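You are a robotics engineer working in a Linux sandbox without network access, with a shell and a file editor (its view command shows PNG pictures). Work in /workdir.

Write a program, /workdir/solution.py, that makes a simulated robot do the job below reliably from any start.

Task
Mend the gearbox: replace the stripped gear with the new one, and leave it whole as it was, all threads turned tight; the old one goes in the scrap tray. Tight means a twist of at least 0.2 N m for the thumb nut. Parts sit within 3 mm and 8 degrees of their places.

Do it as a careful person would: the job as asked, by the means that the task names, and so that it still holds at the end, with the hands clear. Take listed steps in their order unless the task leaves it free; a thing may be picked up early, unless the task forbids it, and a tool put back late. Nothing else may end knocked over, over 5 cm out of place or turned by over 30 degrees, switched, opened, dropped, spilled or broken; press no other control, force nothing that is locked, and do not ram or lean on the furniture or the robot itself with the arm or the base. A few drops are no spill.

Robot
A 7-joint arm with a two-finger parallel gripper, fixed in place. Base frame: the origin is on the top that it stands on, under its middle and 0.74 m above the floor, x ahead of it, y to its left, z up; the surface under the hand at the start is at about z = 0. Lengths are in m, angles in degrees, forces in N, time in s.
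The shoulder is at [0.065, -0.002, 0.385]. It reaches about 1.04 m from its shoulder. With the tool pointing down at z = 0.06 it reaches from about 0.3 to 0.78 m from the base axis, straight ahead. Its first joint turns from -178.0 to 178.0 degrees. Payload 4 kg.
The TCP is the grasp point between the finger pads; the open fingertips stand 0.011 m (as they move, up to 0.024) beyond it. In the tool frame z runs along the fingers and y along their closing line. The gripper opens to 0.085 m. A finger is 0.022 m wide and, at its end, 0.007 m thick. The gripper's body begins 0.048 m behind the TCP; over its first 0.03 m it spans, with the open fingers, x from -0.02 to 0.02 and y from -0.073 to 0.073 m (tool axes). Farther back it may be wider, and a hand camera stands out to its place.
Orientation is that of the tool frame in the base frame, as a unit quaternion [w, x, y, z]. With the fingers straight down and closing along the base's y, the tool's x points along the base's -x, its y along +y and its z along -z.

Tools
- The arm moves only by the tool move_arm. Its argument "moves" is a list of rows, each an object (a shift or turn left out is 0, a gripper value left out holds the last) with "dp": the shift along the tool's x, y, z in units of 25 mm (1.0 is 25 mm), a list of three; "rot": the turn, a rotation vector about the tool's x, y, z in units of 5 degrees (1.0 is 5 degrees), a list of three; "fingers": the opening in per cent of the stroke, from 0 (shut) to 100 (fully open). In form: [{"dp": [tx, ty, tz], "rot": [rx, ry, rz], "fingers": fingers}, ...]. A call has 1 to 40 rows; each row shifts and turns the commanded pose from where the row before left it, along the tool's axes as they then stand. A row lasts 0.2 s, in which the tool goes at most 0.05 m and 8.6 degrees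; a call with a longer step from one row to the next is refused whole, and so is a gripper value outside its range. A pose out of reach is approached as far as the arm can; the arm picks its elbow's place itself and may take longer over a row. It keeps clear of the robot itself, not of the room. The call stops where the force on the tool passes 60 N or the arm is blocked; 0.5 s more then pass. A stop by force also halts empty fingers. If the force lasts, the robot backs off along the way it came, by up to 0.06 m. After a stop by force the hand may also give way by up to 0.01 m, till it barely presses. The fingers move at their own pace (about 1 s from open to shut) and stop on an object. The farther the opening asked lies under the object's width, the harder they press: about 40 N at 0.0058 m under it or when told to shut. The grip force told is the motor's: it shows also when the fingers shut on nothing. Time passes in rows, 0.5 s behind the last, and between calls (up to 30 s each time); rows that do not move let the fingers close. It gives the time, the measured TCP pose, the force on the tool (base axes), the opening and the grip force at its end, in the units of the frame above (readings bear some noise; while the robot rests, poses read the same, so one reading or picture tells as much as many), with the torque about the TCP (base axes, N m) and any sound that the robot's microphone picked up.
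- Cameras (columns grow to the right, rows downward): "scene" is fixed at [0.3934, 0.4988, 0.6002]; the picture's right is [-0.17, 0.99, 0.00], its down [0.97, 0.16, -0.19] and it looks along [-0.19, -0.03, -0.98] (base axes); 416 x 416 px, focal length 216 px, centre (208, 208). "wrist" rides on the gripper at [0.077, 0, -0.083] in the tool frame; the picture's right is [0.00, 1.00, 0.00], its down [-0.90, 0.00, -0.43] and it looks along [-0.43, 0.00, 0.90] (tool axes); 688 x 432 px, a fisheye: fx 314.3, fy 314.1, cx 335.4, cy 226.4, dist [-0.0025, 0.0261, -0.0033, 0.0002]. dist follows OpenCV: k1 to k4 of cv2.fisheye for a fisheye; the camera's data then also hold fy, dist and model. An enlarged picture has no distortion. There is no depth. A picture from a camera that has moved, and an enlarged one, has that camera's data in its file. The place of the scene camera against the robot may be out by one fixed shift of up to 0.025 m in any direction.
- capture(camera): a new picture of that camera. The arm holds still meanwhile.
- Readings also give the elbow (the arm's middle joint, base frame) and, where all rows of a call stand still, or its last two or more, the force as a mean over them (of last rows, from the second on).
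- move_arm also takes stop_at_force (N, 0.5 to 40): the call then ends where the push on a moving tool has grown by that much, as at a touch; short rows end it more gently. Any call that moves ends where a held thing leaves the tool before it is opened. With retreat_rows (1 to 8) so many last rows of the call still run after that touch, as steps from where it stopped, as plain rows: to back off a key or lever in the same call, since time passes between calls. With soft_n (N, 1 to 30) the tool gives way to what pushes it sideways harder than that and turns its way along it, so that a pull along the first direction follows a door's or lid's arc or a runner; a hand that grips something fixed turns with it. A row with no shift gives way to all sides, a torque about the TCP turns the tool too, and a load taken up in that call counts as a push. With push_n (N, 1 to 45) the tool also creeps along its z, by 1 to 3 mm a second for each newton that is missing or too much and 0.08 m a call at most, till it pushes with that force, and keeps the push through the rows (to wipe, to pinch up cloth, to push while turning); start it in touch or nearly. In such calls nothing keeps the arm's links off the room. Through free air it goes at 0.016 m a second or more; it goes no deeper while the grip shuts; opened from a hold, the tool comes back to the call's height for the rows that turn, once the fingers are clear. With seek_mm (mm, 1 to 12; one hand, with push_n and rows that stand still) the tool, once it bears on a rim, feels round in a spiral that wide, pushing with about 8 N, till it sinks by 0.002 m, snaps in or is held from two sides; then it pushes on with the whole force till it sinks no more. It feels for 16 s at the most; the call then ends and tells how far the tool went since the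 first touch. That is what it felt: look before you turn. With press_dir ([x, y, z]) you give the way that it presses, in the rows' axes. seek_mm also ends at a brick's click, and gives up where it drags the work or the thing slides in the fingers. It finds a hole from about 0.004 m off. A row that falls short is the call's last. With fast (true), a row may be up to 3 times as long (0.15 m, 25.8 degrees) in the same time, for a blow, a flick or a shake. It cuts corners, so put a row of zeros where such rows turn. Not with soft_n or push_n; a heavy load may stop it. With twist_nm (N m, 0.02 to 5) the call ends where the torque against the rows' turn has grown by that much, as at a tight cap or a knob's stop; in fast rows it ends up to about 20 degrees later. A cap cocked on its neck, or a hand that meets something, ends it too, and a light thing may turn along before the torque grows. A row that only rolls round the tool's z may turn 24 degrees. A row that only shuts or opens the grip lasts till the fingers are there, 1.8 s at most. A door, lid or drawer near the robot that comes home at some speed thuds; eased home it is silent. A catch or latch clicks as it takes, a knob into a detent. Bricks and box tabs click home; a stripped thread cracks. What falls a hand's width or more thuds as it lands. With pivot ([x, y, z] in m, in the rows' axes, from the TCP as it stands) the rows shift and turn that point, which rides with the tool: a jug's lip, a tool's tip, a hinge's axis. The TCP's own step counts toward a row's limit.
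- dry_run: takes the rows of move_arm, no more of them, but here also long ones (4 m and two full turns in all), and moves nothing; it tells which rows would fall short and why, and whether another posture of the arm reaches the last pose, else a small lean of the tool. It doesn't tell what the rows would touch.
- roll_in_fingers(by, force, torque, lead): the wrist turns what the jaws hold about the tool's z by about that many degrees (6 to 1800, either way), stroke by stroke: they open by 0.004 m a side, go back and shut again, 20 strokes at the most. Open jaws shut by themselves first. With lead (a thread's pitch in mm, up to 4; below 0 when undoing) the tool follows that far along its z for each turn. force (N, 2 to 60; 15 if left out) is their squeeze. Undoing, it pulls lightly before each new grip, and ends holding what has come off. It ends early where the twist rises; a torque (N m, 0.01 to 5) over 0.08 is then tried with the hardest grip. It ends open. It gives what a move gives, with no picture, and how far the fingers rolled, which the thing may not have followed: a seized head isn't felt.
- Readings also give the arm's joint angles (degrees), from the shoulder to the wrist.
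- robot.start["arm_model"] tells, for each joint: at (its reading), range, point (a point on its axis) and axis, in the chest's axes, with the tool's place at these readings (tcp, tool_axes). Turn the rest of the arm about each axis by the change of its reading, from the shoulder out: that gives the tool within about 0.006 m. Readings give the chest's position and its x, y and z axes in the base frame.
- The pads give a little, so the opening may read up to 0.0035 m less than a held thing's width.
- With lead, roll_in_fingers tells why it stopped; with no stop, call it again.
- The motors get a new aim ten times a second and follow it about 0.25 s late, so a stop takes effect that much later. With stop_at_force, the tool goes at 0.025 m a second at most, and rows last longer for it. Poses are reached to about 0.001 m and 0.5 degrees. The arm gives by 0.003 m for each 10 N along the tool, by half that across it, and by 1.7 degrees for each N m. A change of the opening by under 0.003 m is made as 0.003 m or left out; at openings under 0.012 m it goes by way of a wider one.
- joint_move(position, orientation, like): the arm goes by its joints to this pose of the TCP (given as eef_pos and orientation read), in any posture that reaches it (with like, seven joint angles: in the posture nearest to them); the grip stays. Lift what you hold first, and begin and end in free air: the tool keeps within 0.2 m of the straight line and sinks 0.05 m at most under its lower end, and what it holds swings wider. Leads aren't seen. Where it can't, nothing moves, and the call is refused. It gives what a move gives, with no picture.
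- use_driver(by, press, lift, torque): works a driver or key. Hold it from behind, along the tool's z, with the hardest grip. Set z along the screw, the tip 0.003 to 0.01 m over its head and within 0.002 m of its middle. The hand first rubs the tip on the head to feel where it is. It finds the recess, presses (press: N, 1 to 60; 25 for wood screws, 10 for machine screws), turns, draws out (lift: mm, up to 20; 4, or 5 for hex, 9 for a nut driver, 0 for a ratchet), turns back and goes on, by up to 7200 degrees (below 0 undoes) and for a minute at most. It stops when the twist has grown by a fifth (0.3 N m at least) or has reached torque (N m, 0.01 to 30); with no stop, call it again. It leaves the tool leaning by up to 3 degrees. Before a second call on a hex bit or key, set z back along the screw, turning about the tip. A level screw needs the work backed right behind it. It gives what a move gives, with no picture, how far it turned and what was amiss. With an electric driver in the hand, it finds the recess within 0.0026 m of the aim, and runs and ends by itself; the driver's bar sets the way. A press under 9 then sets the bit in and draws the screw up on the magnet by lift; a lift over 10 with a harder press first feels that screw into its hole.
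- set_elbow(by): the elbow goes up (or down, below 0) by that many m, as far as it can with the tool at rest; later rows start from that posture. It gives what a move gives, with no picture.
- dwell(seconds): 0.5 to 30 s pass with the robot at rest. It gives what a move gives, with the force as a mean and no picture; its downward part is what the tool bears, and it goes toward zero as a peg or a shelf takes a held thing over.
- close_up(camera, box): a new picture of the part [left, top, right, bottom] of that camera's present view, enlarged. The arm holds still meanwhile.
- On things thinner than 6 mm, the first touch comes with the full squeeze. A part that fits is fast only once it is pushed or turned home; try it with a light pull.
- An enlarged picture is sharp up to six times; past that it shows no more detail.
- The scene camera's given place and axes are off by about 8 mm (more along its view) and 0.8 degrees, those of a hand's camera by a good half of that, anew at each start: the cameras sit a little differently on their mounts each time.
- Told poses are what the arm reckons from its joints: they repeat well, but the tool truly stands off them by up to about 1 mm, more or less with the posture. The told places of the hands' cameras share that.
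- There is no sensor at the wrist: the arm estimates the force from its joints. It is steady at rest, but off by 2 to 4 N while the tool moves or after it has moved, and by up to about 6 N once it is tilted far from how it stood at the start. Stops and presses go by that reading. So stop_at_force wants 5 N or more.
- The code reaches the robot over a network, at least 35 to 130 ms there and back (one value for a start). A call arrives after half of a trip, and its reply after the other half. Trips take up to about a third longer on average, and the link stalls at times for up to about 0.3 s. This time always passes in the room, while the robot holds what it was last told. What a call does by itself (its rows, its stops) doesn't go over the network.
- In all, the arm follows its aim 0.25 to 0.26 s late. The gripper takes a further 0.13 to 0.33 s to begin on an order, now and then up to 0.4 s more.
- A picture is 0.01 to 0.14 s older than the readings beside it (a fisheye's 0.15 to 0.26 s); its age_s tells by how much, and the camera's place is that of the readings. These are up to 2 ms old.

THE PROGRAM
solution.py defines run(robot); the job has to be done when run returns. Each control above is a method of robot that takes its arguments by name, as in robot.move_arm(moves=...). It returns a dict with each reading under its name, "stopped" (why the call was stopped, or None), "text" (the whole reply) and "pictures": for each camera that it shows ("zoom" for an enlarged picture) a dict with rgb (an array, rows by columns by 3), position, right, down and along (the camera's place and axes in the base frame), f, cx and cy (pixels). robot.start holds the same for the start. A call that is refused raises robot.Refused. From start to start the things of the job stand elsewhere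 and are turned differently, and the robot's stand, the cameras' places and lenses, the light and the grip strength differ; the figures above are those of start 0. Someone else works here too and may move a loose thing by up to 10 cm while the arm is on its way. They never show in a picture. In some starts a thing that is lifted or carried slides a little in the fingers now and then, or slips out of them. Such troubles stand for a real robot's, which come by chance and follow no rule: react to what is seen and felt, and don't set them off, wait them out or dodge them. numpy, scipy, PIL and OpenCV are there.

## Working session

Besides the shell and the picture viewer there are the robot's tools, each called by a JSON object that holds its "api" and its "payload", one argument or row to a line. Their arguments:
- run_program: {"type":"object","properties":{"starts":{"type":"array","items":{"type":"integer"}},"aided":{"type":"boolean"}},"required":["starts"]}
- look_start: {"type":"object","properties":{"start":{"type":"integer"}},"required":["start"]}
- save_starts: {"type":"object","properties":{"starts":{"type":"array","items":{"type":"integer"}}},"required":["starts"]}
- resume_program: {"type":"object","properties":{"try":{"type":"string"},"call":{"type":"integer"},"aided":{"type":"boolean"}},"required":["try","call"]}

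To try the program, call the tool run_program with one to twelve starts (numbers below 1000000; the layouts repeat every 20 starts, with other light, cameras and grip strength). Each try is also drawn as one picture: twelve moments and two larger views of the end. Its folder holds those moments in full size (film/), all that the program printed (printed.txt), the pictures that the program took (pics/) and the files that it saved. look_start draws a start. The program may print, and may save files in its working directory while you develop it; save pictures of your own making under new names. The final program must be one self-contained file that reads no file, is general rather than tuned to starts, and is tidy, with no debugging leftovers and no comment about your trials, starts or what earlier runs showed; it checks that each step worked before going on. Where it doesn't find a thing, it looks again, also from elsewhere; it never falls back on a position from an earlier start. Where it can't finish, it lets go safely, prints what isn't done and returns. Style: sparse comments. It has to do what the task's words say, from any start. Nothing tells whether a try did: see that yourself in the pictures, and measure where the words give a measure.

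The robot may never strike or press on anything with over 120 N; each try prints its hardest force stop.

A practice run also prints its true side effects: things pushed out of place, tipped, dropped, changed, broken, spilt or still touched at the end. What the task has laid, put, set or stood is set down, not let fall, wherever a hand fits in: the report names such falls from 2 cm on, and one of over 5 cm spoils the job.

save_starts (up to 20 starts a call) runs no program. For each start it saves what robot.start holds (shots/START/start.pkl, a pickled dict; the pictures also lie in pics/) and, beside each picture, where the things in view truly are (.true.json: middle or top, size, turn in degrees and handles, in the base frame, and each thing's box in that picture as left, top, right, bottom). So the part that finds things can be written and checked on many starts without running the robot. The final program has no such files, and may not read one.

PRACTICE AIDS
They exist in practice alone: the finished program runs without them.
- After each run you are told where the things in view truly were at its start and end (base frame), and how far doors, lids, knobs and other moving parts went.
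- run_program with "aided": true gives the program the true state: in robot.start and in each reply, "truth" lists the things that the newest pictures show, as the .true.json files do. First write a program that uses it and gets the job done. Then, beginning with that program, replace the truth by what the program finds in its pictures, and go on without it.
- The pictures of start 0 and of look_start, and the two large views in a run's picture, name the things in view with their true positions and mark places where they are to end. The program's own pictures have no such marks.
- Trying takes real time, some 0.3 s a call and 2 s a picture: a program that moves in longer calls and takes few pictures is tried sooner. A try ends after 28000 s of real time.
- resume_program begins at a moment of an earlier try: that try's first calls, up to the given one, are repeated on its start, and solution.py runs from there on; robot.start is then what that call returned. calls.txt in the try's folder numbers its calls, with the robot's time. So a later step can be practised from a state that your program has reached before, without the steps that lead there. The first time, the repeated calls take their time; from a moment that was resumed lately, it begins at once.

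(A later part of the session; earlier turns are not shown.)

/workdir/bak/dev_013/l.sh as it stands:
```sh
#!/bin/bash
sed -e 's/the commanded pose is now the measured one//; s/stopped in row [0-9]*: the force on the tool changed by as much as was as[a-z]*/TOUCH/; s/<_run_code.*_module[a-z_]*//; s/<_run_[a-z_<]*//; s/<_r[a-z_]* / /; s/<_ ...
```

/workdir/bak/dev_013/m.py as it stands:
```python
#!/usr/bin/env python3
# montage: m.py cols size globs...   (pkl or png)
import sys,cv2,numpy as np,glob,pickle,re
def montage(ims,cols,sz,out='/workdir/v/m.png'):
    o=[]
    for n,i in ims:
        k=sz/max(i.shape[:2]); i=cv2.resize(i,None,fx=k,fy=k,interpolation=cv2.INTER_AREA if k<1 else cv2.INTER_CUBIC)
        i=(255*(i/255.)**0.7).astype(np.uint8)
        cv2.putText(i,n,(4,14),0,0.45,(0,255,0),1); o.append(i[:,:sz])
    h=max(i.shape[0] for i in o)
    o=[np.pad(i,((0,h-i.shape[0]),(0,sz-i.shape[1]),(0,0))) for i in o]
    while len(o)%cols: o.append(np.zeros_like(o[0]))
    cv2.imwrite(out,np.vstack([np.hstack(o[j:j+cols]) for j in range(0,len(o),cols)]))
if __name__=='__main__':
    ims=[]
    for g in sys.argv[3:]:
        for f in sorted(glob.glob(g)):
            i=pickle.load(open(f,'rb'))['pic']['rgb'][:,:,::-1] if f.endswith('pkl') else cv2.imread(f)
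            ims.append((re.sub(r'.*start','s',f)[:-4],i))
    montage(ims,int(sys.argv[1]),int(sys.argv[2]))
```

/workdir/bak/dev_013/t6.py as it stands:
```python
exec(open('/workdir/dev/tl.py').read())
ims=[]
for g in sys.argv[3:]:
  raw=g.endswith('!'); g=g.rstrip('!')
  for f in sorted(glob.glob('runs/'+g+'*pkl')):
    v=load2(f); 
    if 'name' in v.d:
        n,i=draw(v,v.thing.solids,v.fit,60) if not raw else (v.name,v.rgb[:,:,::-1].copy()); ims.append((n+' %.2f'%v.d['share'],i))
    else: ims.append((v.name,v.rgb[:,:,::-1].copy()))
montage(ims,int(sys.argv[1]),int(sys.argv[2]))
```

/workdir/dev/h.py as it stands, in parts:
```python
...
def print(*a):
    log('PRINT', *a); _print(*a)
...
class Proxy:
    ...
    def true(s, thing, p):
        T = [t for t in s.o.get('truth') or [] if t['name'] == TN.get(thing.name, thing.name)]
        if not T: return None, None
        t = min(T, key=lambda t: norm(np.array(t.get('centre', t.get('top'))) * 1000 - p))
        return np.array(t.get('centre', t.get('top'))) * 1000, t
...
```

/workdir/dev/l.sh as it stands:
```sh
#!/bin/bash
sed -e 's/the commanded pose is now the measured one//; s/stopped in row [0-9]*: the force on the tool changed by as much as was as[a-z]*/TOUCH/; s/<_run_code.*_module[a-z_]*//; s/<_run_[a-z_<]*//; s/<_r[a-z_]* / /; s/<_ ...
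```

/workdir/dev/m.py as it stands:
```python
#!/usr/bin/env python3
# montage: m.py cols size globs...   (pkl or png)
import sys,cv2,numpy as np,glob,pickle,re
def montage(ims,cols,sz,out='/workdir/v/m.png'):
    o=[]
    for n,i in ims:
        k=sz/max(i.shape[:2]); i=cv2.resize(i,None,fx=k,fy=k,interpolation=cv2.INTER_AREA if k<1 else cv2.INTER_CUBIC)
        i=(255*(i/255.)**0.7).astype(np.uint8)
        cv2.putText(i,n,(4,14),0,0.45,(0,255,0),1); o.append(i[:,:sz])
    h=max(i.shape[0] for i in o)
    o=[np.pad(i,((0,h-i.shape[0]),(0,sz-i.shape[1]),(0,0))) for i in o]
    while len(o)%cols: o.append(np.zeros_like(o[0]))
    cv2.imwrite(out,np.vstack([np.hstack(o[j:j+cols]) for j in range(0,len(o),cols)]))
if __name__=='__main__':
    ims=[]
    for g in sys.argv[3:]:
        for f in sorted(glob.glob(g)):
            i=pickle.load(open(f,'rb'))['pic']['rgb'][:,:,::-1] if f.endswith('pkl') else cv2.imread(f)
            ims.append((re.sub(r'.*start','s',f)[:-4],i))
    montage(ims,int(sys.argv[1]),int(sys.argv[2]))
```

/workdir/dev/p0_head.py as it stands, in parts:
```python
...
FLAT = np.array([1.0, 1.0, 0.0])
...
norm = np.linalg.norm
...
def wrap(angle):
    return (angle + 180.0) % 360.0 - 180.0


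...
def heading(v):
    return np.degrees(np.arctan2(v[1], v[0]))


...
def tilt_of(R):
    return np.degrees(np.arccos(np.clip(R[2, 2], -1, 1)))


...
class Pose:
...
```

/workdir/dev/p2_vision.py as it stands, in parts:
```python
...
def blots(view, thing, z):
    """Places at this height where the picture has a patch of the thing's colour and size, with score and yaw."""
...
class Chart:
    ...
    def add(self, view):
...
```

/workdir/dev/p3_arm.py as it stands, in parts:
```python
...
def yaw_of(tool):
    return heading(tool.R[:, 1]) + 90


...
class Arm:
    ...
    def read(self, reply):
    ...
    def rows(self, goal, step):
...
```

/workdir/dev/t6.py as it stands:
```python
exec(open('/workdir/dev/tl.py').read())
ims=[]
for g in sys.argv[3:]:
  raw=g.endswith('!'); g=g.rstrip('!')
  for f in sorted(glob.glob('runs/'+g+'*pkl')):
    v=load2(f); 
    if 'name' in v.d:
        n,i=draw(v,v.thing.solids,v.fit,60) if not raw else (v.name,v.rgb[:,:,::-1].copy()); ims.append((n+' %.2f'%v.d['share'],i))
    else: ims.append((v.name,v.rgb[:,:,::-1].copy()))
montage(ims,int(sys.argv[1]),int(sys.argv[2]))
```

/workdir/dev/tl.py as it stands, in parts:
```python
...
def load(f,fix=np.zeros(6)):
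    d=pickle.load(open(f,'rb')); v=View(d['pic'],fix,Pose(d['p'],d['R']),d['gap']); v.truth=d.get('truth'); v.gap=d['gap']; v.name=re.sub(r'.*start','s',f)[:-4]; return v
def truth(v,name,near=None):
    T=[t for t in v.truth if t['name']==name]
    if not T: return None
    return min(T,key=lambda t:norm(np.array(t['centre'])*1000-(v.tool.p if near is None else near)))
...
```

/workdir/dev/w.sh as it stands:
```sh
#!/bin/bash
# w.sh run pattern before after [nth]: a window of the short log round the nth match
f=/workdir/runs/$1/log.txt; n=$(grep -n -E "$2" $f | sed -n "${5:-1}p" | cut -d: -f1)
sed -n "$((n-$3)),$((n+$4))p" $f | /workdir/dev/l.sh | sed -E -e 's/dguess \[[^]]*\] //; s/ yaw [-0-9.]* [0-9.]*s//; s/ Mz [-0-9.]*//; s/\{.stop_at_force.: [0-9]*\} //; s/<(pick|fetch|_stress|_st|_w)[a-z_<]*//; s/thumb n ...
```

```bash
cd /workdir; cat runs/025_start1003/log.txt | dev/l.sh | cut -c1-190; ls runs/025_start1003
```

```text
1 5 travel<overlook<search<find_gearbox<_walls p [343.7 -188.2 370.4] F [-0.5, -0.4, -0.8] Mz 0.16 gap 85.1 q [-28 0 5 114 0 55 0] 
 SEE 2 spot gearbox share 0.03 off9FLOAT [272.9 -228. -1.] tilt 1 dguess [28.5 3.2 -1.] ERR [145.5 271.7 -1.] tilt 0 yaw -90.0 1.2s
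 SEE 3 spot gearbox share 0.07 off5FLOAT [222. -277. 3.6] tilt 1 dguess [0.1 -3.3 3.6] ERR [96.2 223.9 3.6] tilt 0 yaw -90.0 1.1s
 SEE 4 spot gearbox share 0.04 off6FLOAT [245.8 -188.8 -6.3] tilt 0 dguess [23.9 2.4 -6.3] ERR [119.6 311.6 -6.3] tilt 0 yaw -90.0 1.2s
 SEE 5 spot gearbox share 0.04 off6FLOAT [236.6 -188.8 2.4] tilt 2 dguess [17.2 2.4 2.4] ERR [109.6 309.2 2.3] tilt 0 yaw -90.0 1.2s
 SEE 6 spot gearbox share 0.03 off6FLOAT [232.9 -197.5 -0.6] tilt 1 dguess [16. -6.3 -0.6] ERR [107.4 302.9 -0.6] tilt 0 yaw -90.0 1.2s
8 15 travel<overlook<search<find_gearbox<_walls p [343.4 -188.4 370.6] F [-0.9, -1.6, 0.9] Mz 0.25 gap 85.1 q [-33 1 12 114 -16 58 70] 
 SEE 8 spot gearbox share 0.04 off9FLOAT [271.7 -243.2 1.8] tilt 0 dguess [25.9 -10. 1.8] ERR [145.7 256.8 1.8] tilt 0 yaw -90.0 1.1s
 SEE 9 spot gearbox share 0.04 off7FLOAT [248.1 -217.5 2.] tilt 0 dguess [2.3 13.2 2.] ERR [122.2 282.3 2.] tilt 0 yaw -90.0 1.1s
 SEE 10 spot gearbox share 0.03 off7FLOAT [248.2 -207.1 -0.5] tilt 0 dguess [2.4 21.1 -0.5] ERR [122. 293.1 -0.5] tilt 0 yaw -90.0 1.3s
 SEE 11 spot gearbox share 0.04 off7FLOAT [247.2 -204.4 0.2] tilt 0 dguess [1.4 21.3 0.2] ERR [121.6 295.6 0.2] tilt 0 yaw -90.0 1.1s
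 SEE 12 spot gearbox share 0.04 off7FLOAT [244.2 -203.5 -5.9] tilt 0 dguess [-1.6 19.7 -5.9] ERR [117.8 296.4 -5.9] tilt 0 yaw -90.0 1.1s
15 25 travel<overlook<search<find_gearbox<_walls p [343.5 -188.1 370.3] F [-0.9, -0.8, -0.1] Mz 0.18 gap 85.1 q [-25 1 -3 113 15 58 -69] 
 SEE 14 spot gearbox share 0.04 off7FLOAT [234.1 -252.7 0.2] tilt 1 dguess [2.8 -7.8 0.2] ERR [107.2 247.2 0.2] tilt 0 yaw -90.0 1.3s
 SEE 15 spot gearbox share 0.04 off7FLOAT [222.1 -203. -2.] tilt 1 dguess [13.3 -8.1 -2.] ERR [96.9 296.8 -2.] tilt 0 yaw -90.0 1.2s
 SEE 16 spot gearbox share 0.07 off6FLOAT [222.5 -276.1 3.4] tilt 0 dguess [13.7 1.3 3.4] ERR [97.1 224. 3.4] tilt 0 yaw -90.0 1.1s
 SEE 17 spot gearbox share 0.06 off5FLOAT [163.9 -254.9 0.4] tilt 0 dguess [2.6 -20. 0.4] ERR [37.9 245.1 0.4] tilt 0 yaw -90.0 1.1s
 SEE 18 spot gearbox share 0.04 off4FLOAT [171. -216.8 -3.6] tilt 0 dguess [-25.3 18.1 -3.6] ERR [45.5 283.2 -3.6] tilt 0 yaw -90.0 1.3s
22 35 travel<overlook<search<find_gearbox<_walls p [409.9 -232.1 369.7] F [-1.5, -1.4, 0.3] Mz 0.27 gap 85.1 q [-31 0 2 120 0 31 0] 
 SEE 20 spot gearbox share 0.03 off2FLOAT [193.9 -240.8 0.6] tilt 0 dguess [-24.9 -2.8 0.6] ERR [67.8 259.1 0.6] tilt 0 yaw -90.0 0.7s
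 SEE 21 spot gearbox share 0.12 off5FLOAT [120.9 -509.8 9.1] tilt 1 dguess [2.1 38.2 9.1] ERR [-4.6 -10.9 9.1] tilt 0 yaw -90.0 0.9s
 SEE 22 spot gearbox share 0.14 off8FLOAT [761.6 94.2 1.1] tilt 0 dguess [-17.2 12.2 1.1] ERR [636.1 593.8 1.1] tilt 0 yaw -90.0 1.2s
 SEE 23 spot gearbox share 0.16 off8FLOAT [798. 142.8 1.2] tilt 0 dguess [-5.8 23.3 1.2] ERR [672. 643. 1.2] tilt 0 yaw -90.0 1.1s
 SEE 24 spot gearbox share 0.14 off8FLOAT [805.3 175.7 -1.9] tilt 1 dguess [4. 11.2 -1.9] ERR [678.5 675.8 -1.9] tilt 0 yaw -90.0 1.1s
29 46 travel<overlook<search<find_gearbox<_walls p [343.3 -188.1 370.2] F [0.2, -1.7, 0.7] Mz 0.12 gap 85.1 q [-51 9 0 106 -20 71 115] 
 SEE 26 spot gearbox share 0.05 off7FLOAT [240. -235.7 -3.4] tilt 0 dguess [0.3 -7.3 -3.4] ERR [113.8 264.7 -3.4] tilt 0 yaw -90.0 1.2s
 SEE 27 spot gearbox share 0.05 off6FLOAT [241.1 -201.2 0.3] tilt 0 dguess [1.4 24.7 0.3] ERR [114.9 298.7 0.3] tilt 0 yaw -90.0 1.0s
 SEE 28 spot gearbox share 0.07 off6FLOAT [240.9 -198.2 0.4] tilt 0 dguess [1.2 25.2 0.4] ERR [114.9 301.6 0.4] tilt 0 yaw -90.0 1.1s
 SEE 29 spot gearbox share 0.07 off6FLOAT [240.8 -198.5 0.3] tilt 0 dguess [1.1 22.4 0.3] ERR [114.8 301.6 0.3] tilt 0 yaw -90.0 1.1s
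 SEE 30 spot gearbox share 0.05 off6FLOAT [240.7 -196.1 -0.8] tilt 0 dguess [1. 22.3 -0.8] ERR [114.5 303.6 -0.8] tilt 0 yaw -90.0 1.2s
36 59 travel<overlook<search<find_gearbox<_walls p [343.3 -187.8 370.1] F [-0.5, 0.2, 0.3] Mz 0.07 gap 85.1 q [-40 12 -29 105 25 73 -121] 
37 60 set_elbow raise_elbow<overlook<search<find_gearbox<_wa {'by': 0.3} p [343.3 -187.8 370.2] F [-0.6, 0.2, 0.3] Mz 0.07 gap 85.1 q [-40 12 -29 105 25 73 -121] ['out of reach, approached a
 SEE 32 spot gearbox share 0.07 off7FLOAT [225.1 -210.6 -2.6] tilt 0 dguess [1.5 21. -2.6] ERR [99.2 289.2 -2.6] tilt 0 yaw -90.0 1.0s
 SEE 33 spot gearbox share 0.04 off7FLOAT [227.8 -246.9 0.4] tilt 0 dguess [4.2 -12.8 0.4] ERR [101.8 253. 0.4] tilt 0 yaw -90.0 1.3s
 SEE 34 spot gearbox share 0.06 off7FLOAT [224.9 -210.8 -3.2] tilt 0 dguess [1.3 18.3 -3.2] ERR [99.1 289.1 -3.2] tilt 0 yaw -90.0 1.2s
 SEE 35 spot gearbox share 0.04 off7FLOAT [227.9 -247. 0.5] tilt 0 dguess [4.3 -10.4 0.5] ERR [102.1 253.1 0.5] tilt 0 yaw -90.0 1.1s
 SEE 36 spot gearbox share 0.07 off7FLOAT [225.1 -210.8 -3.2] tilt 0 dguess [1.5 15.8 -3.2] ERR [99.1 289.3 -3.2] tilt 0 yaw -90.0 1.1s
PRINT Stopped: the gearbox is not to be seen.
PRINT Not done: finding the parts.
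001_wide.pkl
002_spot_gearbox.pkl
003_spot_gearbox.pkl
004_spot_gearbox.pkl
005_spot_gearbox.pkl
006_spot_gearbox.pkl
007_wide.pkl
008_spot_gearbox.pkl
009_spot_gearbox.pkl
010_spot_gearbox.pkl
011_spot_gearbox.pkl
012_spot_gearbox.pkl
013_wide.pkl
014_spot_gearbox.pkl
015_spot_gearbox.pkl
016_spot_gearbox.pkl
017_spot_gearbox.pkl
018_spot_gearbox.pkl
019_wide.pkl
020_spot_gearbox.pkl
021_spot_gearbox.pkl
022_spot_gearbox.pkl
023_spot_gearbox.pkl
024_spot_gearbox.pkl
025_wide.pkl
026_spot_gearbox.pkl
027_spot_gearbox.pkl
028_spot_gearbox.pkl
029_spot_gearbox.pkl
030_spot_gearbox.pkl
031_wide.pkl
032_spot_gearbox.pkl
033_spot_gearbox.pkl
034_spot_gearbox.pkl
035_spot_gearbox.pkl
036_spot_gearbox.pkl
calls.txt
film
film.png
log.txt
pics
printed.txt
solution.py
```

```bash
cd /workdir; python3 dev/t6.py 3 640 025_start1003/001 025_start1003/007 025_start1003/013 025_start1003/019 025_start1003/025 025_start1003/021 >/dev/null 2>&1; for d in runs/02[1-5]_start*; do echo -n "$d "; head -1 $d/log.txt | grep -o "p \[[^]]*\]" | head -1; done | column -c 200 | head -40; head -3 runs/025_start1003/calls.txt | cut -c1-300
```

```text
1 5.0 s move_arm
2 5.1 s capture
3 6.1 s close_upbash: column: command not found
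```

View /workdir/v/m.png

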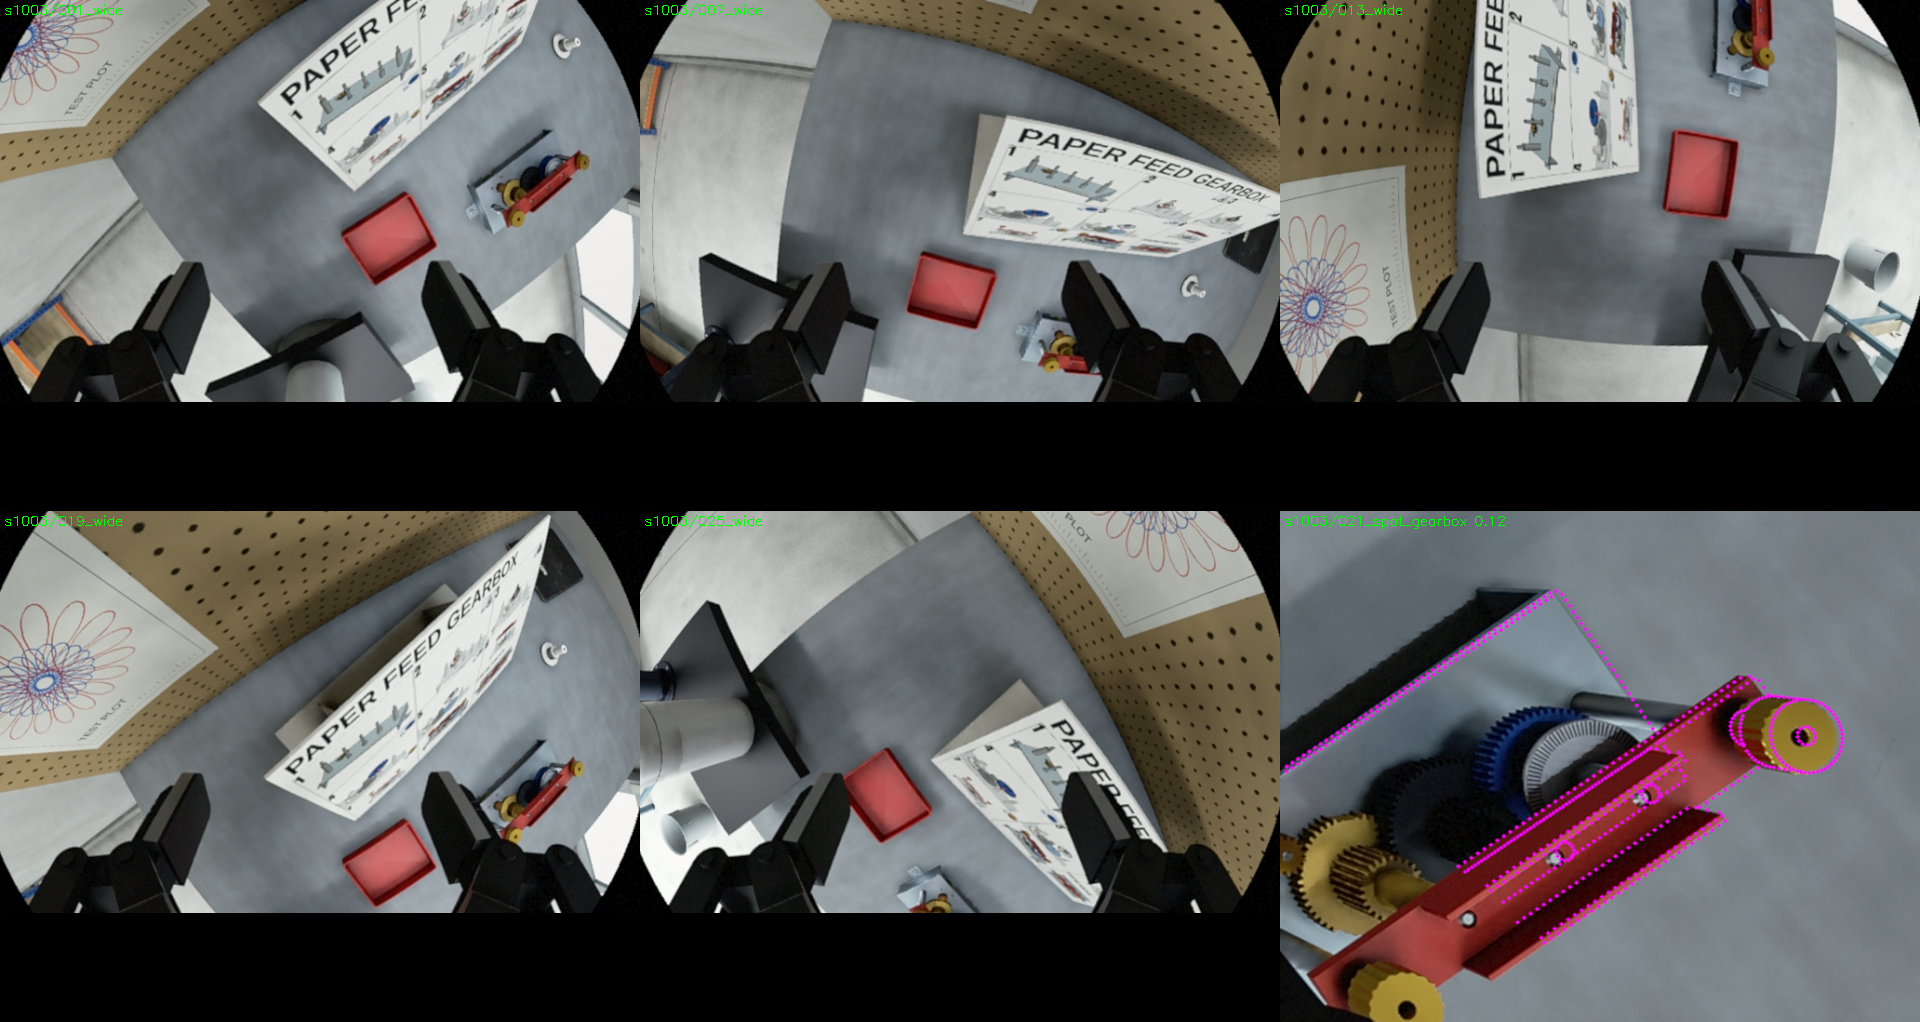

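```bash
cd /workdir; for d in runs/01[2-6]_start* runs/02[0-5]_start*; do n=${d##*start}; echo "$((n%20)) $n $(grep -m1 'overlook' $d/log.txt | grep -o 'p \[[^]]*\]' | head -1)"; done | sort -n -k1 -k2 | uniq | awk '{printf "%s | ", $0; if (NR%3==0) print ""}' | sed 's/  */ /g'; ls shots
```

```text
0 0 p [178.4 318.6 369.5] | 0 0 p [178.5 318.9 369.8] | 0 40 | 
0 40 p [ -9.9 460.4 341.5] | 0 40 p [ 14.9 428.7 348.4] | 0 40 p [ 16.8 426.4 349.6] | 
0 40 p [-10.7 461.3 341.1] | 0 100 p [350.7 176.8 369.6] | 0 120 p [246.8 284. 369.8] | 
1 1 p [360.5 160.4 370.2] | 1 41 p [ 300.2 -240.4 369.9] | 1 41 p [ 300.5 -240.5 370.2] | 
1 101 p [374.5 128. 370.4] | 1 121 p [ 355.3 -168.3 369.9] | 1 1001 p [393.1 -66. 369.9] | 
2 2 p [126.9 333.2 370. ] | 2 42 p [395. -56.4 369.5] | 2 42 p [395.1 -56. 369.3] | 
2 42 p [395.5 -56.3 369.7] | 2 42 p [396. -55.7 369.4] | 2 102 p [366.1 148. 370.6] | 
2 122 p [209.9 305.4 369.6] | 2 1002 p [370.9 137.7 370. ] | 3 3 p [ 300.2 -240.3 369.7] | 
3 3 p [ 300.4 -240.6 369.7] | 3 43 p [ 167.8 -322.2 369.8] | 3 103 p [ -70.1 -314.4 370. ] | 
3 123 p [ 250.9 -281.9 370.4] | 3 1003 p [ 343.7 -188.2 370.4] | 4 4 p [ -63.9 -316.2 370.3] | 
4 24 p [ 174.3 -320.2 370.5] | 4 24 p [ 174.5 -320.3 370.5] | 4 44 p [ 304.3 -236.5 370.4] | 
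4 44 p [ 304.6 -237.2 370.3] | 4 104 p [ -61.4 -317.7 369.5] | 4 1004 p [ 99.7 -337.3 369.9] | 
5 5 p [ -12.1 -332.5 370.2] | 5 5 p [ -12.2 -332.6 369.5] | 5 45 p [ 185.7 -315.3 370.2] | 
5 45 p [ 186.3 -316. 370.6] | 5 105 p [ 307.9 -233.6 369.8] | 5 1005 p [ -83.8 -307.6 370.2] | 
6 6 p [ 268.6 -268.6 369.5] | 6 46 p [ 383.7 -103.8 369.7] | 6 106 p [ 252.8 -280.6 370.3] | 
6 1006 p [ 363.7 -152.8 370.5] | 7 7 p [-140.7 -274.5 369.7] | 7 47 p [ 325.1 -212.8 371.3] | 
7 107 p [ -35.8 -326.4 369.8] | 7 1007 p [ 165.2 -323.2 370. ] | 8 8 p [ 233.1 -292.1 370.1] | 
8 8 p [ 233.5 -292. 370.7] | 8 108 p [ 272.4 -265.8 370.2] | 8 1008 p [ 80.7 -339.5 369.9] | 
9 9 p [-128.2 -283.5 370.1] | 9 109 p [-119.5 -289.3 370.2] | 9 1009 p [ 195.9 -311.7 370.7] | 
10 10 p [386.2 93.8 370.3] | 10 10 p [387. 94. 370.3] | 10 110 p [357.3 165. 369.3] | 
11 11 p [352.3 173.2 369.8] | 11 11 p [352.7 173.4 369.7] | 11 111 p [367.4 146.2 370.6] | 
11 1011 p [359.3 161.6 369.9] | 12 12 p [-152. -265.2 369.6] | 12 32 p [ 249.2 -282.3 370.3] | 
12 32 p [ 249.6 -282.3 370.2] | 12 52 p [ 169. -321.7 369.6] | 12 52 p [ 169.1 -321.9 369.9] | 
12 112 p [ 264.9 -271. 369.9] | 13 13 p [399.5 -24.1 369.7] | 13 53 p [394.7 58.9 369.9] | 
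13 53 p [395.2 58.6 370. ] | 13 113 p [229.3 294.3 369.8] | 14 14 p [ 1. -335.1 370.1] | 
14 34 p [ 105.6 -336.7 369.9] | 14 34 p [ 105.9 -337.2 369.9] | 14 114 p [ 16.8 -337.4 369.7] | 
15 15 p [399.2 22.9 369.7] | 15 35 p [234. 291.8 370.3] | 15 115 p [371.7 135.8 369.9] | 
16 16 p [ 174.6 -320.6 370. ] | 16 116 p [ -96.9 -301.7 370.1] | 17 17 p [ 117.8 -335.2 369.6] | 
17 17 p [ 117.8 -335.4 370. ] | 17 117 p [ -62.6 -317.6 370. ] | 18 18 p [ 248.6 -282.4 369.7] | 
18 18 p [ 248.8 -282.8 369.4] | 18 118 p [396.8 -45.1 369.7] | 19 19 p [ 164.6 -323.9 370.1] | 
19 119 p [ -80.3 -309.5 370. ] | 0
1
10
11
12
13
14
15
16
17
18
19
2
3
4
40
5
6
7
8
9
```

{"api": "save_starts", "payload": {
  "starts": [1003,1023,1043,1063,2000,2001,2002,2003,2004,2005,2006,2007,2008,2009,2010,2011,2012,2013,2014,2015]
}}

```text
shots/1003: start.pkl, pics/000_scene.true.json, pics/000_wrist.true.json
shots/1023: start.pkl, pics/000_scene.true.json, pics/000_wrist.true.json
shots/1043: start.pkl, pics/000_scene.true.json, pics/000_wrist.true.json
shots/1063: start.pkl, pics/000_scene.true.json, pics/000_wrist.true.json
shots/2000: start.pkl, pics/000_scene.true.json, pics/000_wrist.true.json
shots/2001: start.pkl, pics/000_scene.true.json, pics/000_wrist.true.json
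shots/2002: start.pkl, pics/000_scene.true.json, pics/000_wrist.true.json
shots/2003: start.pkl, pics/000_scene.true.json, pics/000_wrist.true.json
shots/2004: start.pkl, pics/000_scene.true.json, pics/000_wrist.true.json
shots/2005: start.pkl, pics/000_scene.true.json, pics/000_wrist.true.json
shots/2006: start.pkl, pics/000_scene.true.json, pics/000_wrist.true.json
shots/2007: start.pkl, pics/000_scene.true.json, pics/000_wrist.true.json
shots/2008: start.pkl, pics/000_scene.true.json, pics/000_wrist.true.json
shots/2009: start.pkl, pics/000_scene.true.json, pics/000_wrist.true.json
shots/2010: start.pkl, pics/000_scene.true.json, pics/000_wrist.true.json
shots/2011: start.pkl, pics/000_scene.true.json, pics/000_wrist.true.json
shots/2012: start.pkl, pics/000_scene.true.json, pics/000_wrist.true.json
shots/2013: start.pkl, pics/000_scene.true.json, pics/000_wrist.true.json
shots/2014: start.pkl, pics/000_scene.true.json, pics/000_wrist.true.json
shots/2015: start.pkl, pics/000_scene.true.json, pics/000_wrist.true.json
```

```bash
cd /workdir; cat dev/tl.py; cat > dev/t34.py <<'E'
exec(open('/workdir/dev/tl.py').read())
import os,json
for d in sorted(os.listdir('/workdir/shots'),key=int):
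    s=pickle.load(open(f'/workdir/shots/{d}/start.pkl','rb')); p=1000*np.array(s['eef_pos'])
    T=[]
    for c in ('scene','wrist'):
        j=json.load(open(f'/workdir/shots/{d}/pics/000_{c}.true.json')); T+=j if isinstance(j,list) else j.get('things',[])
    w,x,y,z=s['orientation']; R=Rotation.from_quat([x,y,z,w]).as_matrix()
    box={0:(381,252),1:(450,-76),2:(372,264),3:(126,-500)}
    b=[t for t in T if t['name']=='bearing bridge']
    az=heading(p-[60,0,0])
    print(d,p.round(),'az %.0f r %.0f'%(az,norm((p-[60,0,0])[:2])),'yaw %.0f tilt %.0f'%(wrap(yaw_of(Pose(p,R))-az),tilt_of(-R)),'box az',b and round(heading(1000*np.array(b[0]['centre'])-[60,0,0])), np.round(s['joint angles']))
E
python3 dev/t34.py
```

```text
import sys,glob,pickle,re,time
sys.path.insert(0,'/workdir/dev')
for f in ('p0_head','p1_shapes','p2_vision','p3_arm','p4_bench','p5_job'): exec(open(f'/workdir/dev/{f}.py').read())
from m import montage
np.set_printoptions(precision=2,suppress=True,linewidth=170)
def load(f,fix=np.zeros(6)):
    d=pickle.load(open(f,'rb')); v=View(d['pic'],fix,Pose(d['p'],d['R']),d['gap']); v.truth=d.get('truth'); v.gap=d['gap']; v.name=re.sub(r'.*start','s',f)[:-4]; return v
def truth(v,name,near=None):
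    T=[t for t in v.truth if t['name']==name]
    if not T: return None
    return min(T,key=lambda t:norm(np.array(t['centre'])*1000-(v.tool.p if near is None else near)))
def draw(v,solids,pose,crop=0,im=None):
    im=v.rgb[:,:,::-1].copy() if im is None else im
    P,T,s=outline(v,solids,pose,1.5); uv=v.pixel(pose(P))
    k=1
    if crop and len(uv):
        lo=np.maximum(uv.min(0)-crop,0).astype(int); hi=(uv.max(0)+crop).astype(int); im=im[lo[1]:hi[1],lo[0]:hi[0]]; uv=uv-lo
        k=688/max(im.shape[:2]); im=cv2.resize(im,None,fx=k,fy=k,interpolation=cv2.INTER_CUBIC); uv=(uv+.5)*k-.5
    for u in uv: cv2.circle(im,tuple(np.round(u*8).astype(int)),12,(255,0,255),-1,cv2.LINE_AA,3)
    return v.name,im
class _A: pass
BENCH=Bench(_A()); TH={t.name:t for t in BENCH.things+[BENCH.gearbox]}
def load2(f):
    d=pickle.load(open(f,'rb')); v=load(f,d['fix']); v.d=d
    if 'name' in d: v.thing=TH[d['name']]; v.fit=Pose(*d['pose']); v.guesses=[Pose(*g) for g in d['guesses']]
    return v
0 [226. 446. 288.] az 70 r 476 yaw 110 tilt 0 box az 54 [ 65.  29.  -7.  91.   4.  60. 107.]
1 [415. 189. 316.] az 28 r 403 yaw 152 tilt 0 box az -11 [  2.  22. -35. 101.  14.  61. 138.]
2 [151. 448. 345.] az 79 r 457 yaw 101 tilt 0 box az 40 [74. 23. -6. 88.  3. 68. 99.]
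3 [ 368. -307.  292.] az -45 r 435 yaw -135 tilt 0 box az -82 [ -42.   24.    5.   99.   -2.   58. -132.]
4 [-113. -441.  292.] az -111 r 473 yaw -68 tilt 0 box az -82 [-109.   28.    4.   91.   -2.   60.  -66.]
5 [ -39. -458.  363.] az -102 r 469 yaw -78 tilt 0 box az -82 [-98.  24.   6.  84.  -3.  72. -75.]
6 [ 318. -332.  375.] az -52 r 420 yaw -128 tilt 0 box az -11 [ -50.   17.    3.   92.   -1.   71. -127.]
7 [-230. -398.  359.] az -126 r 492 yaw -54 tilt 0 box az -82 [-116.   27.   16.   80.   -8.   74.  -47.]
8 [ 278. -366.  364.] az -59 r 426 yaw -121 tilt 0 box az -82 [ -56.   18.    4.   92.   -1.   69. -119.]
9 [-199. -391.  312.] az -124 r 469 yaw -56 tilt 0 box az -82 [-121.   26.    4.   90.   -2.   64.  -55.]
10 [536. 137. 341.] az 16 r 495 yaw 164 tilt 0 box az -11 [-11.  36. -48.  80.  27.  75. 142.]
11 [482. 250. 315.] az 31 r 491 yaw 149 tilt 0 box az -11 [ 15.  32. -26.  84.  14.  67. 138.]
12 [-249. -387.  326.] az -129 r 495 yaw -51 tilt 0 box az -94 [-126.   29.    5.   83.   -2.   68.  -49.]
13 [543. -34. 294.] az -4 r 484 yaw -176 tilt 0 box az 40 [  27.   36.   51.   90.  -29.   68. -150.]
14 [ -21. -459.  321.] az -100 r 466 yaw -80 tilt 0 box az -82 [-99.  26.   2.  90.  -1.  65. -79.]
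15 [470.  27. 350.] az 4 r 411 yaw 176 tilt 0 box az 54 [-43.  44. -85.  95.  44.  83. 133.]
16 [ 214. -431.  344.] az -70 r 457 yaw -110 tilt 0 box az -82 [ -68.   23.    4.   89.   -2.   68. -108.]
17 [ 136. -439.  362.] az -80 r 446 yaw -100 tilt 0 box az -82 [-77.  21.   4.  89.  -2.  70. -98.]
18 [ 282. -332.  345.] az -56 r 399 yaw -124 tilt 0 box az -11 [ -52.   16.    6.  100.   -2.   65. -122.]
19 [ 197. -421.  390.] az -72 r 443 yaw -108 tilt 0 box az -82 [ -69.   19.    5.   86.   -2.   75. -106.]
40 [-20. 472. 339.] az 100 r 478 yaw 80 tilt 0 box az 54 [95. 26. -7. 85.  3. 69. 78.]
1003 [ 411. -233.  310.] az -34 r 421 yaw -146 tilt 0 box az -82 [ -17.   21.   22.  100.   -9.   60. -137.]
1023 [ 441. -249.  311.] az -33 r 455 yaw -147 tilt 0 box az -82 [ -17.   26.   24.   94.  -11.   63. -136.]
1043 [-100. -448.  372.] az -110 r 476 yaw -70 tilt 0 box az -82 [-107.   24.    4.   82.   -2.   74.  -69.]
1063 [ 132. -440.  388.] az -81 r 446 yaw -99 tilt 0 box az -82 [-78.  20.   4.  86.  -2.  75. -98.]
2000 [512. 181. 331.] az 22 r 487 yaw 158 tilt 0 box az 54 [ -3.  34. -41.  83.  23.  72. 139.]
2001 [503. 173. 317.] az 21 r 476 yaw 159 tilt 0 box az -11 [ -4.  33. -41.  87.  23.  68. 139.]
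2002 [261. 418. 310.] az 64 r 464 yaw 116 tilt 0 box az 40 [ 60.  26.  -6.  91.   3.  63. 113.]
2003 [ 243. -390.  348.] az -65 r 431 yaw -115 tilt 0 box az -82 [ -62.   20.    5.   94.   -2.   67. -113.]
2004 [-129. -441.  390.] az -113 r 480 yaw -67 tilt 0 box az -82 [-101.   25.   20.   79.   -8.   78.  -60.]
2005 [ 155. -452.  367.] az -78 r 462 yaw -102 tilt 0 box az -82 [ -77.   23.    2.   85.   -1.   72. -101.]
2006 [540.  66. 347.] az 8 r 484 yaw 172 tilt 0 box az -11 [-23.  37. -54.  82.  30.  77. 147.]
2007 [ 322. -329.  352.] az -52 r 420 yaw -128 tilt 0 box az -82 [ -49.   18.    4.   95.   -1.   67. -127.]
2008 [  53. -457.  385.] az -91 r 457 yaw -89 tilt 0 box az -82 [-88.  21.   4.  84.  -2.  75. -88.]
2009 [-200. -448.  302.] az -120 r 518 yaw -60 tilt 0 box az -82 [-118.   33.    4.   80.   -2.   66.  -58.]
2010 [ 532. -116.  348.] az -14 r 486 yaw -166 tilt 0 box az -11 [  17.   33.   52.   84.  -26.   76. -143.]
2011 [ 532. -178.  334.] az -21 r 504 yaw -159 tilt 0 box az -11 [   4.   33.   42.   81.  -23.   74. -140.]
2012 [ -44. -458.  311.] az -103 r 469 yaw -77 tilt 0 box az -94 [-99.  26.   6.  90.  -3.  64. -74.]
2013 [ 86. 464. 351.] az 87 r 464 yaw 93 tilt 0 box az 40 [83. 24. -6. 86.  2. 70. 91.]
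2014 [-111. -473.  344.] az -110 r 503 yaw -70 tilt 0 box az -82 [-99.  29.  18.  80.  -9.  72. -62.]
2015 [397. 136. 364.] az 22 r 364 yaw 158 tilt 0 box az 54 [-16.  16. -47. 102.  12.  68. 145.]
```

```bash
cd /workdir; cat > dev/t35.py <<'E'
exec(open('/workdir/dev/tl.py').read())
th=TH['gearbox']; seen=set(); rows=[]
for f in sorted(glob.glob('runs/0[12][0-9]_start*/001_wide.pkl'),reverse=True)+sorted(glob.glob('runs/025_start1003/0[0-3]*_wide.pkl'))[1:]:
    n=f.split('start')[-1]
    if n in seen: continue
    seen.add(n); v=load(f)
    if not v.truth: continue
    t=truth(v,'bearing bridge')
    if not t: print(f,'no bridge'); continue
    c=1000*np.array(t['centre'])
    B=sorted(blots(v,th,92),key=lambda b:norm((b[1]-v.tool.p)*FLAT)/500-b[0])
    ok=[i for i,b in enumerate(B) if norm((b[1]-c)*FLAT)<35]
    rows.append((ok[0] if ok else -1,n, ok and round(B[ok[0]][0],2), ok and round(norm((B[ok[0]][1]-c)*FLAT)), ok and round(wrap(2*(B[ok[0]][2]-t['yaw']))/2), round(max([b[0] for b in B if norm((b[1]-c)*FLAT)>100]+[0]),2)))
print(Counter(r[0] for r in rows))
for r in rows:
    if r[0]!=0 or r[3]>17 or abs(r[4])>5 or r[2]<0.5: print(*r)
print(np.percentile([r[2] for r in rows if r[0]>=0],[0,5,50,100]),np.percentile([r[5] for r in rows],[0,50,95,100]))
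E
time python3 dev/t35.py
```

```text
Counter({0: 55, -1: 5, 2: 4, 1: 4, 5: 2, 9: 1, 3: 1, 6: 1})
2 1005/001_wide.pkl 0.76 14 0 0.61
9 1003/001_wide.pkl 0.75 22 0 0.52
1 123/001_wide.pkl 0.91 1 0 0.51
2 119/001_wide.pkl 0.77 6 0 0.64
3 112/001_wide.pkl 0.8 5 0 0.51
2 47/001_wide.pkl 0.75 20 0 0.56
5 44/001_wide.pkl 0.85 8 0 0.49
2 108/001_wide.pkl 0.87 6 0 0.5
5 105/001_wide.pkl 0.85 6 0 0.51
1 103/001_wide.pkl 0.82 7 0 0.65
1 32/001_wide.pkl 0.84 13 0 0.5
6 3/001_wide.pkl 0.79 19 0 0.5
0 15/001_wide.pkl 0.46 12 0 0.36
1 12/001_wide.pkl 0.81 9 0 0.64
-1 1003/007_wide.pkl [] [] [] 0.52
-1 1003/013_wide.pkl [] [] [] 0.53
-1 1003/019_wide.pkl [] [] [] 0.65
-1 1003/025_wide.pkl [] [] [] 0.53
-1 1003/031_wide.pkl [] [] [] 0.53
[0.46 0.75 0.85 0.95] [0.22 0.53 0.64 0.66]
real	0m54.635s
user	0m54.175s
sys	0m0.671s
```

```bash
cd /workdir; grep -h INJECT runs/025_start*/log.txt | cut -c8-; dev/w.sh 025_start1001 "drag" 3 12 1 | cut -c1-125; grep -n "60 N\|force on the tool passed\|stopped in row [0-9]*: [^t]" runs/025_start1001/log.txt | cut -c1-250
```

```text
new gear box [-52. -74.   0.] -> [-41. -79.  25.] tilt 0
new gear box [-132.   30.    0.] -> [-132.   40.   25.] tilt 0
new gear tray [96. -9.  0.] -> [ 95. -12.  24.] tilt 0
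thumb nut tray [  6. -70.   0.] -> [ 10. -71.  10.] tilt 49
thumb nut box [-27. -63.   0.] -> [86.  0. 97.] tilt 0
thumb nut tray [ 81. -18.   0.] -> [ 78. -34.  10.] tilt 49
encoder disc box [-134.  -12.    0.] -> [-139.   -5.   10.] tilt 8
encoder disc tray [ 97. -16.   0.] -> [ 93. -33.   7.] tilt 0
blue gear box [-134.   -3.    0.] -> [-141.   -4.   12.] tilt 7
encoder disc box [-134.  -13.    0.] -> [-145.  -18.    9.] tilt 4
encoder disc box [136.   6.   0.] -> [145.   2.  10.] tilt 7
blue gear tray [-96.   5.   0.] -> [-98.   7.   8.] tilt 0
blue gear box [138.  33.   0.] -> [155.  47.   9.] tilt 0
black gear tray [-96.  40.   0.] -> [-94.  38.  19.] tilt 0
black gear box [ 41. -81.   0.] -> [ 46. -80.  24.] tilt 8
new gear box [-132.   17.    0.] -> [-147.   33.   25.] tilt 0
new gear box [135.  -4.   0.] -> [161.   3.  25.] tilt 0
new gear box [-132.    8.    0.] -> [-163.   86.   17.] tilt 111
thumb nut tray [-79.  28.   0.] -> [-77.  24.   8.] tilt 0
thumb nut tray [-82.  -6.   0.] -> [-77. -11.   8.] tilt 0
thumb nut box [-121.   -5.    0.] -> [-217.  -37.   11.] tilt 49
encoder disc tray [ 97. -23.   0.] -> [102. -26.   6.] tilt 0
encoder disc box [-133.   -8.    0.] -> [-135.  -17.   10.] tilt 7
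blue gear box [-134.   -5.    0.] -> [-133.  -22.   12.] tilt 7
blue gear tray [  8. -88.   0.] -> [  9. -90.   9.] tilt 0
black gear box [-136.    2.    0.] -> [-167.    2.   21.] tilt 0
black gear tray [96. -1.  0.] -> [109. -14.  20.] tilt 0
new gear box [-50. -73.   0.] -> [-57. -60.  25.] tilt 0
encoder disc box [-133.  -18.    0.] -> [-131.  -25.   10.] tilt 7
encoder disc tray [-94.  -4.   0.] -> [-98.  -1.   5.] tilt 0
blue gear box [-132.   30.    0.] -> [-140.   36.    9.] tilt 0
blue gear tray [-97.  -4.   0.] -> [-97.  -4.   8.] tilt 0
black gear box [131.  16.   0.] -> [163.   6.  21.] tilt 0
black gear tray [-96.  33.   0.] -> [-100.   36.   19.] tilt 0
new gear box [ 43. -75.   0.] -> [ 42. -75.  25.] tilt 0
new gear box [-133.   28.    0.] -> [-142.   48.   25.] tilt 0
new gear box [-129.  -20.    0.] -> [-168.  -51.   25.] tilt 0
thumb nut box [-121.  -18.    0.] -> [87.  1. 97.] tilt 0
new gear tray [ 91. -37.   0.] -> [136. -19.  16.] tilt 111
new gear box [-132.    1.    0.] -> [-169.   -1.   17.] tilt 111
new gear tray [ 24. -83.   0.] -> [ 13. -89.  25.] tilt 0
thumb nut tray [ 85. -43.   0.] -> [ 83. -40.   8.] tilt 0
thumb nut tray [79. -7.  0.] -> [86. -5. 10.] tilt 49
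thumb nut tray [ 52. -73.   0.] -> [ 46. -76.   9.] tilt 0
PRINT nut: the thumb nut is not to be seen
 SEE 71 spot nut share 0.63 off1 [643 -97 3.] tilt 49 ERR [0 0 -2] tilt 49
travel<drag p [643 -90 145.] F [0 0 1] gap 0 q [-10 53 -3 73 3 54 6] 
travel<drag p [642 -90 68] F [2 1 1] gap 0 q [-10 60 -3 74 3 46 6] 
drag p [640 -90 41.] F [0 0 1] gap 2 q [-10 62 -2 73 3 44 6] stopped in row 9: the force on the tool passed its limit at 60 N
drag {'push_n': 8} p [602 -91 41.] F [1 0 8] gap 0 q [-11 59 -2 83 4 37 7] ['stops so far: 1 the hardest at 60 N']
rise<drag p [600 -90 138] F [-0 -1 0] gap 0 q [-11 49 -3 83 3 48 7] ['stops so far: 1 the hardest at 60 N']
 SEE 73 spot nut share 0.63 off0 [604 -101 -0] tilt 2 ERR [0 0 -1] tilt 0
travel p [604 -101 143] F [1 -0 2] gap 50 q [-12 49 -2 81 2 49 8] ['stops so far: 1 the hardest at 60 N']
travel p [604 -101 73] F [0 -0 2] gap 50 q [-12 55 -2 83 3 40 8] ['stops so far: 1 the hardest at 60 N']
 SEE 74 confirm nut share 0.65 off1 [605 -101 0] tilt 2 ERR [0 0 0] tilt 0
travel p [604 -102 73] F [1 -0 2] gap 50 q [-12 56 -2 83 3 40 8] ['stops so far: 1 the hardest at 60 N']
pick p [605 -101 28.] F [0 -0 2] gap 50 q [-11 60 -2 82 3 36 8] ['stops so far: 1 the hardest at 60 N']
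296:318 638  drag<pick<fetch<_walls<_run_code<_run_module {'stop_at_force': 6} p [640.8 -90.4  41. ] F [0.7, 0.2, 1.5] Mz 0.01 gap 2.4 q [-10  62  -2  73   3  44   6] stopped in row 9: the force on the tool passed its limit at 60 N (the  ['stops so f
297:319 645  drag<pick<fetch<_walls<_run_code<_run_module {'push_n': 8} p [602.7 -91.5  41. ] F [1.4, 0.7, 8.4] Mz -0.07 gap 0.0 q [-11  59  -2  83   4  37   7]  ['stops so far: 1, the hardest at 60 N']
298:320 647  rise<drag<pick<fetch<_walls<_run_code<_run_m  p [600.7 -90.3 138.3] F [-0.3, -1.6, 0.9] Mz -0.02 gap 0.0 q [-11  49  -3  83   3  48   7]  ['stops so far: 1, the hardest at 60 N']
299:321 648  rise<travel<overlook<search<pick<fetch<_wall  p [600.7 -90.9 200.6] F [1.1, -0.6, 1.0] Mz 0.01 gap 0.0 q [-11  44  -3  80   3  55   7]  ['stops so far: 1, the hardest at 60 N']
300:322 650  travel<overlook<search<pick<fetch<_walls<_ru  p [473.2 -80.1 369.9] F [2.3, -0.8, -0.4] Mz 0.06 gap 85.3 q [-14   3  -3 114   0  40   0]  ['stops so far: 1, the hardest at 60 N']
302:325 654  travel<pick<fetch<_walls<_run_code<_run_modu  p [ 604.8 -101.2  143.3] F [1.6, -0.4, 2.0] Mz 0.0 gap 50.4 q [-12  49  -2  81   2  49   8]  ['stops so far: 1, the hardest at 60 N']
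303:326 655  travel<pick<fetch<_walls<_run_code<_run_modu  p [ 604.7 -101.4   73.7] F [0.7, -0.4, 2.2] Mz -0.02 gap 50.4 q [-12  55  -2  83   3  40   8]  ['stops so far: 1, the hardest at 60 N']
305:328 658  travel<pick<fetch<_walls<_run_code<_run_modu  p [ 604.8 -102.3   73.7] F [1.1, -0.3, 2.3] Mz -0.05 gap 50.4 q [-12  56  -2  83   3  40   8]  ['stops so far: 1, the hardest at 60 N']
306:329 660  pick<fetch<_walls<_run_code<_run_module_as_m {'stop_at_force': 12} p [ 605.1 -101.5   28. ] F [0.1, -0.2, 2.1] Mz 0.23 gap 50.4 q [-11  60  -2  82   3  36   8]  ['stops so far: 1, the hardest at 60 N']
307:330 662  grip<close_on<pick<fetch<_walls<_run_code<_r  p [ 605.3 -101.6   28.5] F [0.1, -0.2, 2.4] Mz 0.23 gap 26.8 q [-11  60  -2  82   3  36   8]  ['stops so far: 1, the hardest at 60 N']
308:331 667  pull<lift<pick<fetch<_walls<_run_code<_run_m {'stop_at_force': 22} p [ 605.7 -101.5  145.8] F [-0.2, -0.4, -0.8] Mz -0.11 gap 26.8 q [-12  49  -2  82   2  49   8]  ['stops so far: 1, the hardest at 60 N']
309:332 668  travel<hover<park<_walls<_run_code<_run_modu  p [610.6 -34.1 145.5] F [0.5, -1.3, 0.6] Mz -0.09 gap 26.8 q [-4 48 -2 82  2 48  2]  ['stops so far: 1, the hardest at 60 N']
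310:333 670  travel<hover<park<_walls<_run_code<_run_modu  p [610.2 -34.5  86.5] F [-0.4, 0.4, 0.7] Mz -0.05 gap 26.8 q [-4 54 -1 84  2 41  2]  ['stops so far: 1, the hardest at 60 N']
312:335 671  travel<park<_walls<_run_code<_run_module_as_  p [611.2 -35.7  73.8] F [0.0, 0.4, 1.1] Mz -0.02 gap 26.8 q [-4 55 -1 83  2 40  2]  ['stops so far: 1, the hardest at 60 N']
313:336 675  descend<park<_walls<_run_code<_run_module_as {'stop_at_force': 6} p [611.8 -35.6  28.2] F [-0.1, -0.4, 2.2] Mz 0.02 gap 26.8 q [-4 60 -1 83  2 36  2] stopped in row 14: the force on the tool changed by as much as was ask ['stops so far: 
314:337 676  grip<let_go<park<_walls<_run_code<_run_modul  p [611.8 -35.6  28.2] F [0.2, -0.5, 2.6] Mz -0.04 gap 43.2 q [-4 60 -1 83  2 36  1]  ['stops so far: 1, the hardest at 60 N']
315:338 678  rise<let_go<park<_walls<_run_code<_run_modul  p [611.3 -36.   73.1] F [1.0, -1.2, 0.2] Mz -0.09 gap 43.2 q [-4 55 -1 83  2 40  2]  ['stops so far: 1, the hardest at 60 N']
316:339 680  rise<withdraw<_run_code<_run_module_as_main  p [611.6 -34.9 248.4] F [0.3, 0.4, 1.8] Mz 0.02 gap 43.2 q [-5 40 -2 77  1 62  2]  ['stops so far: 1, the hardest at 60 N']
```

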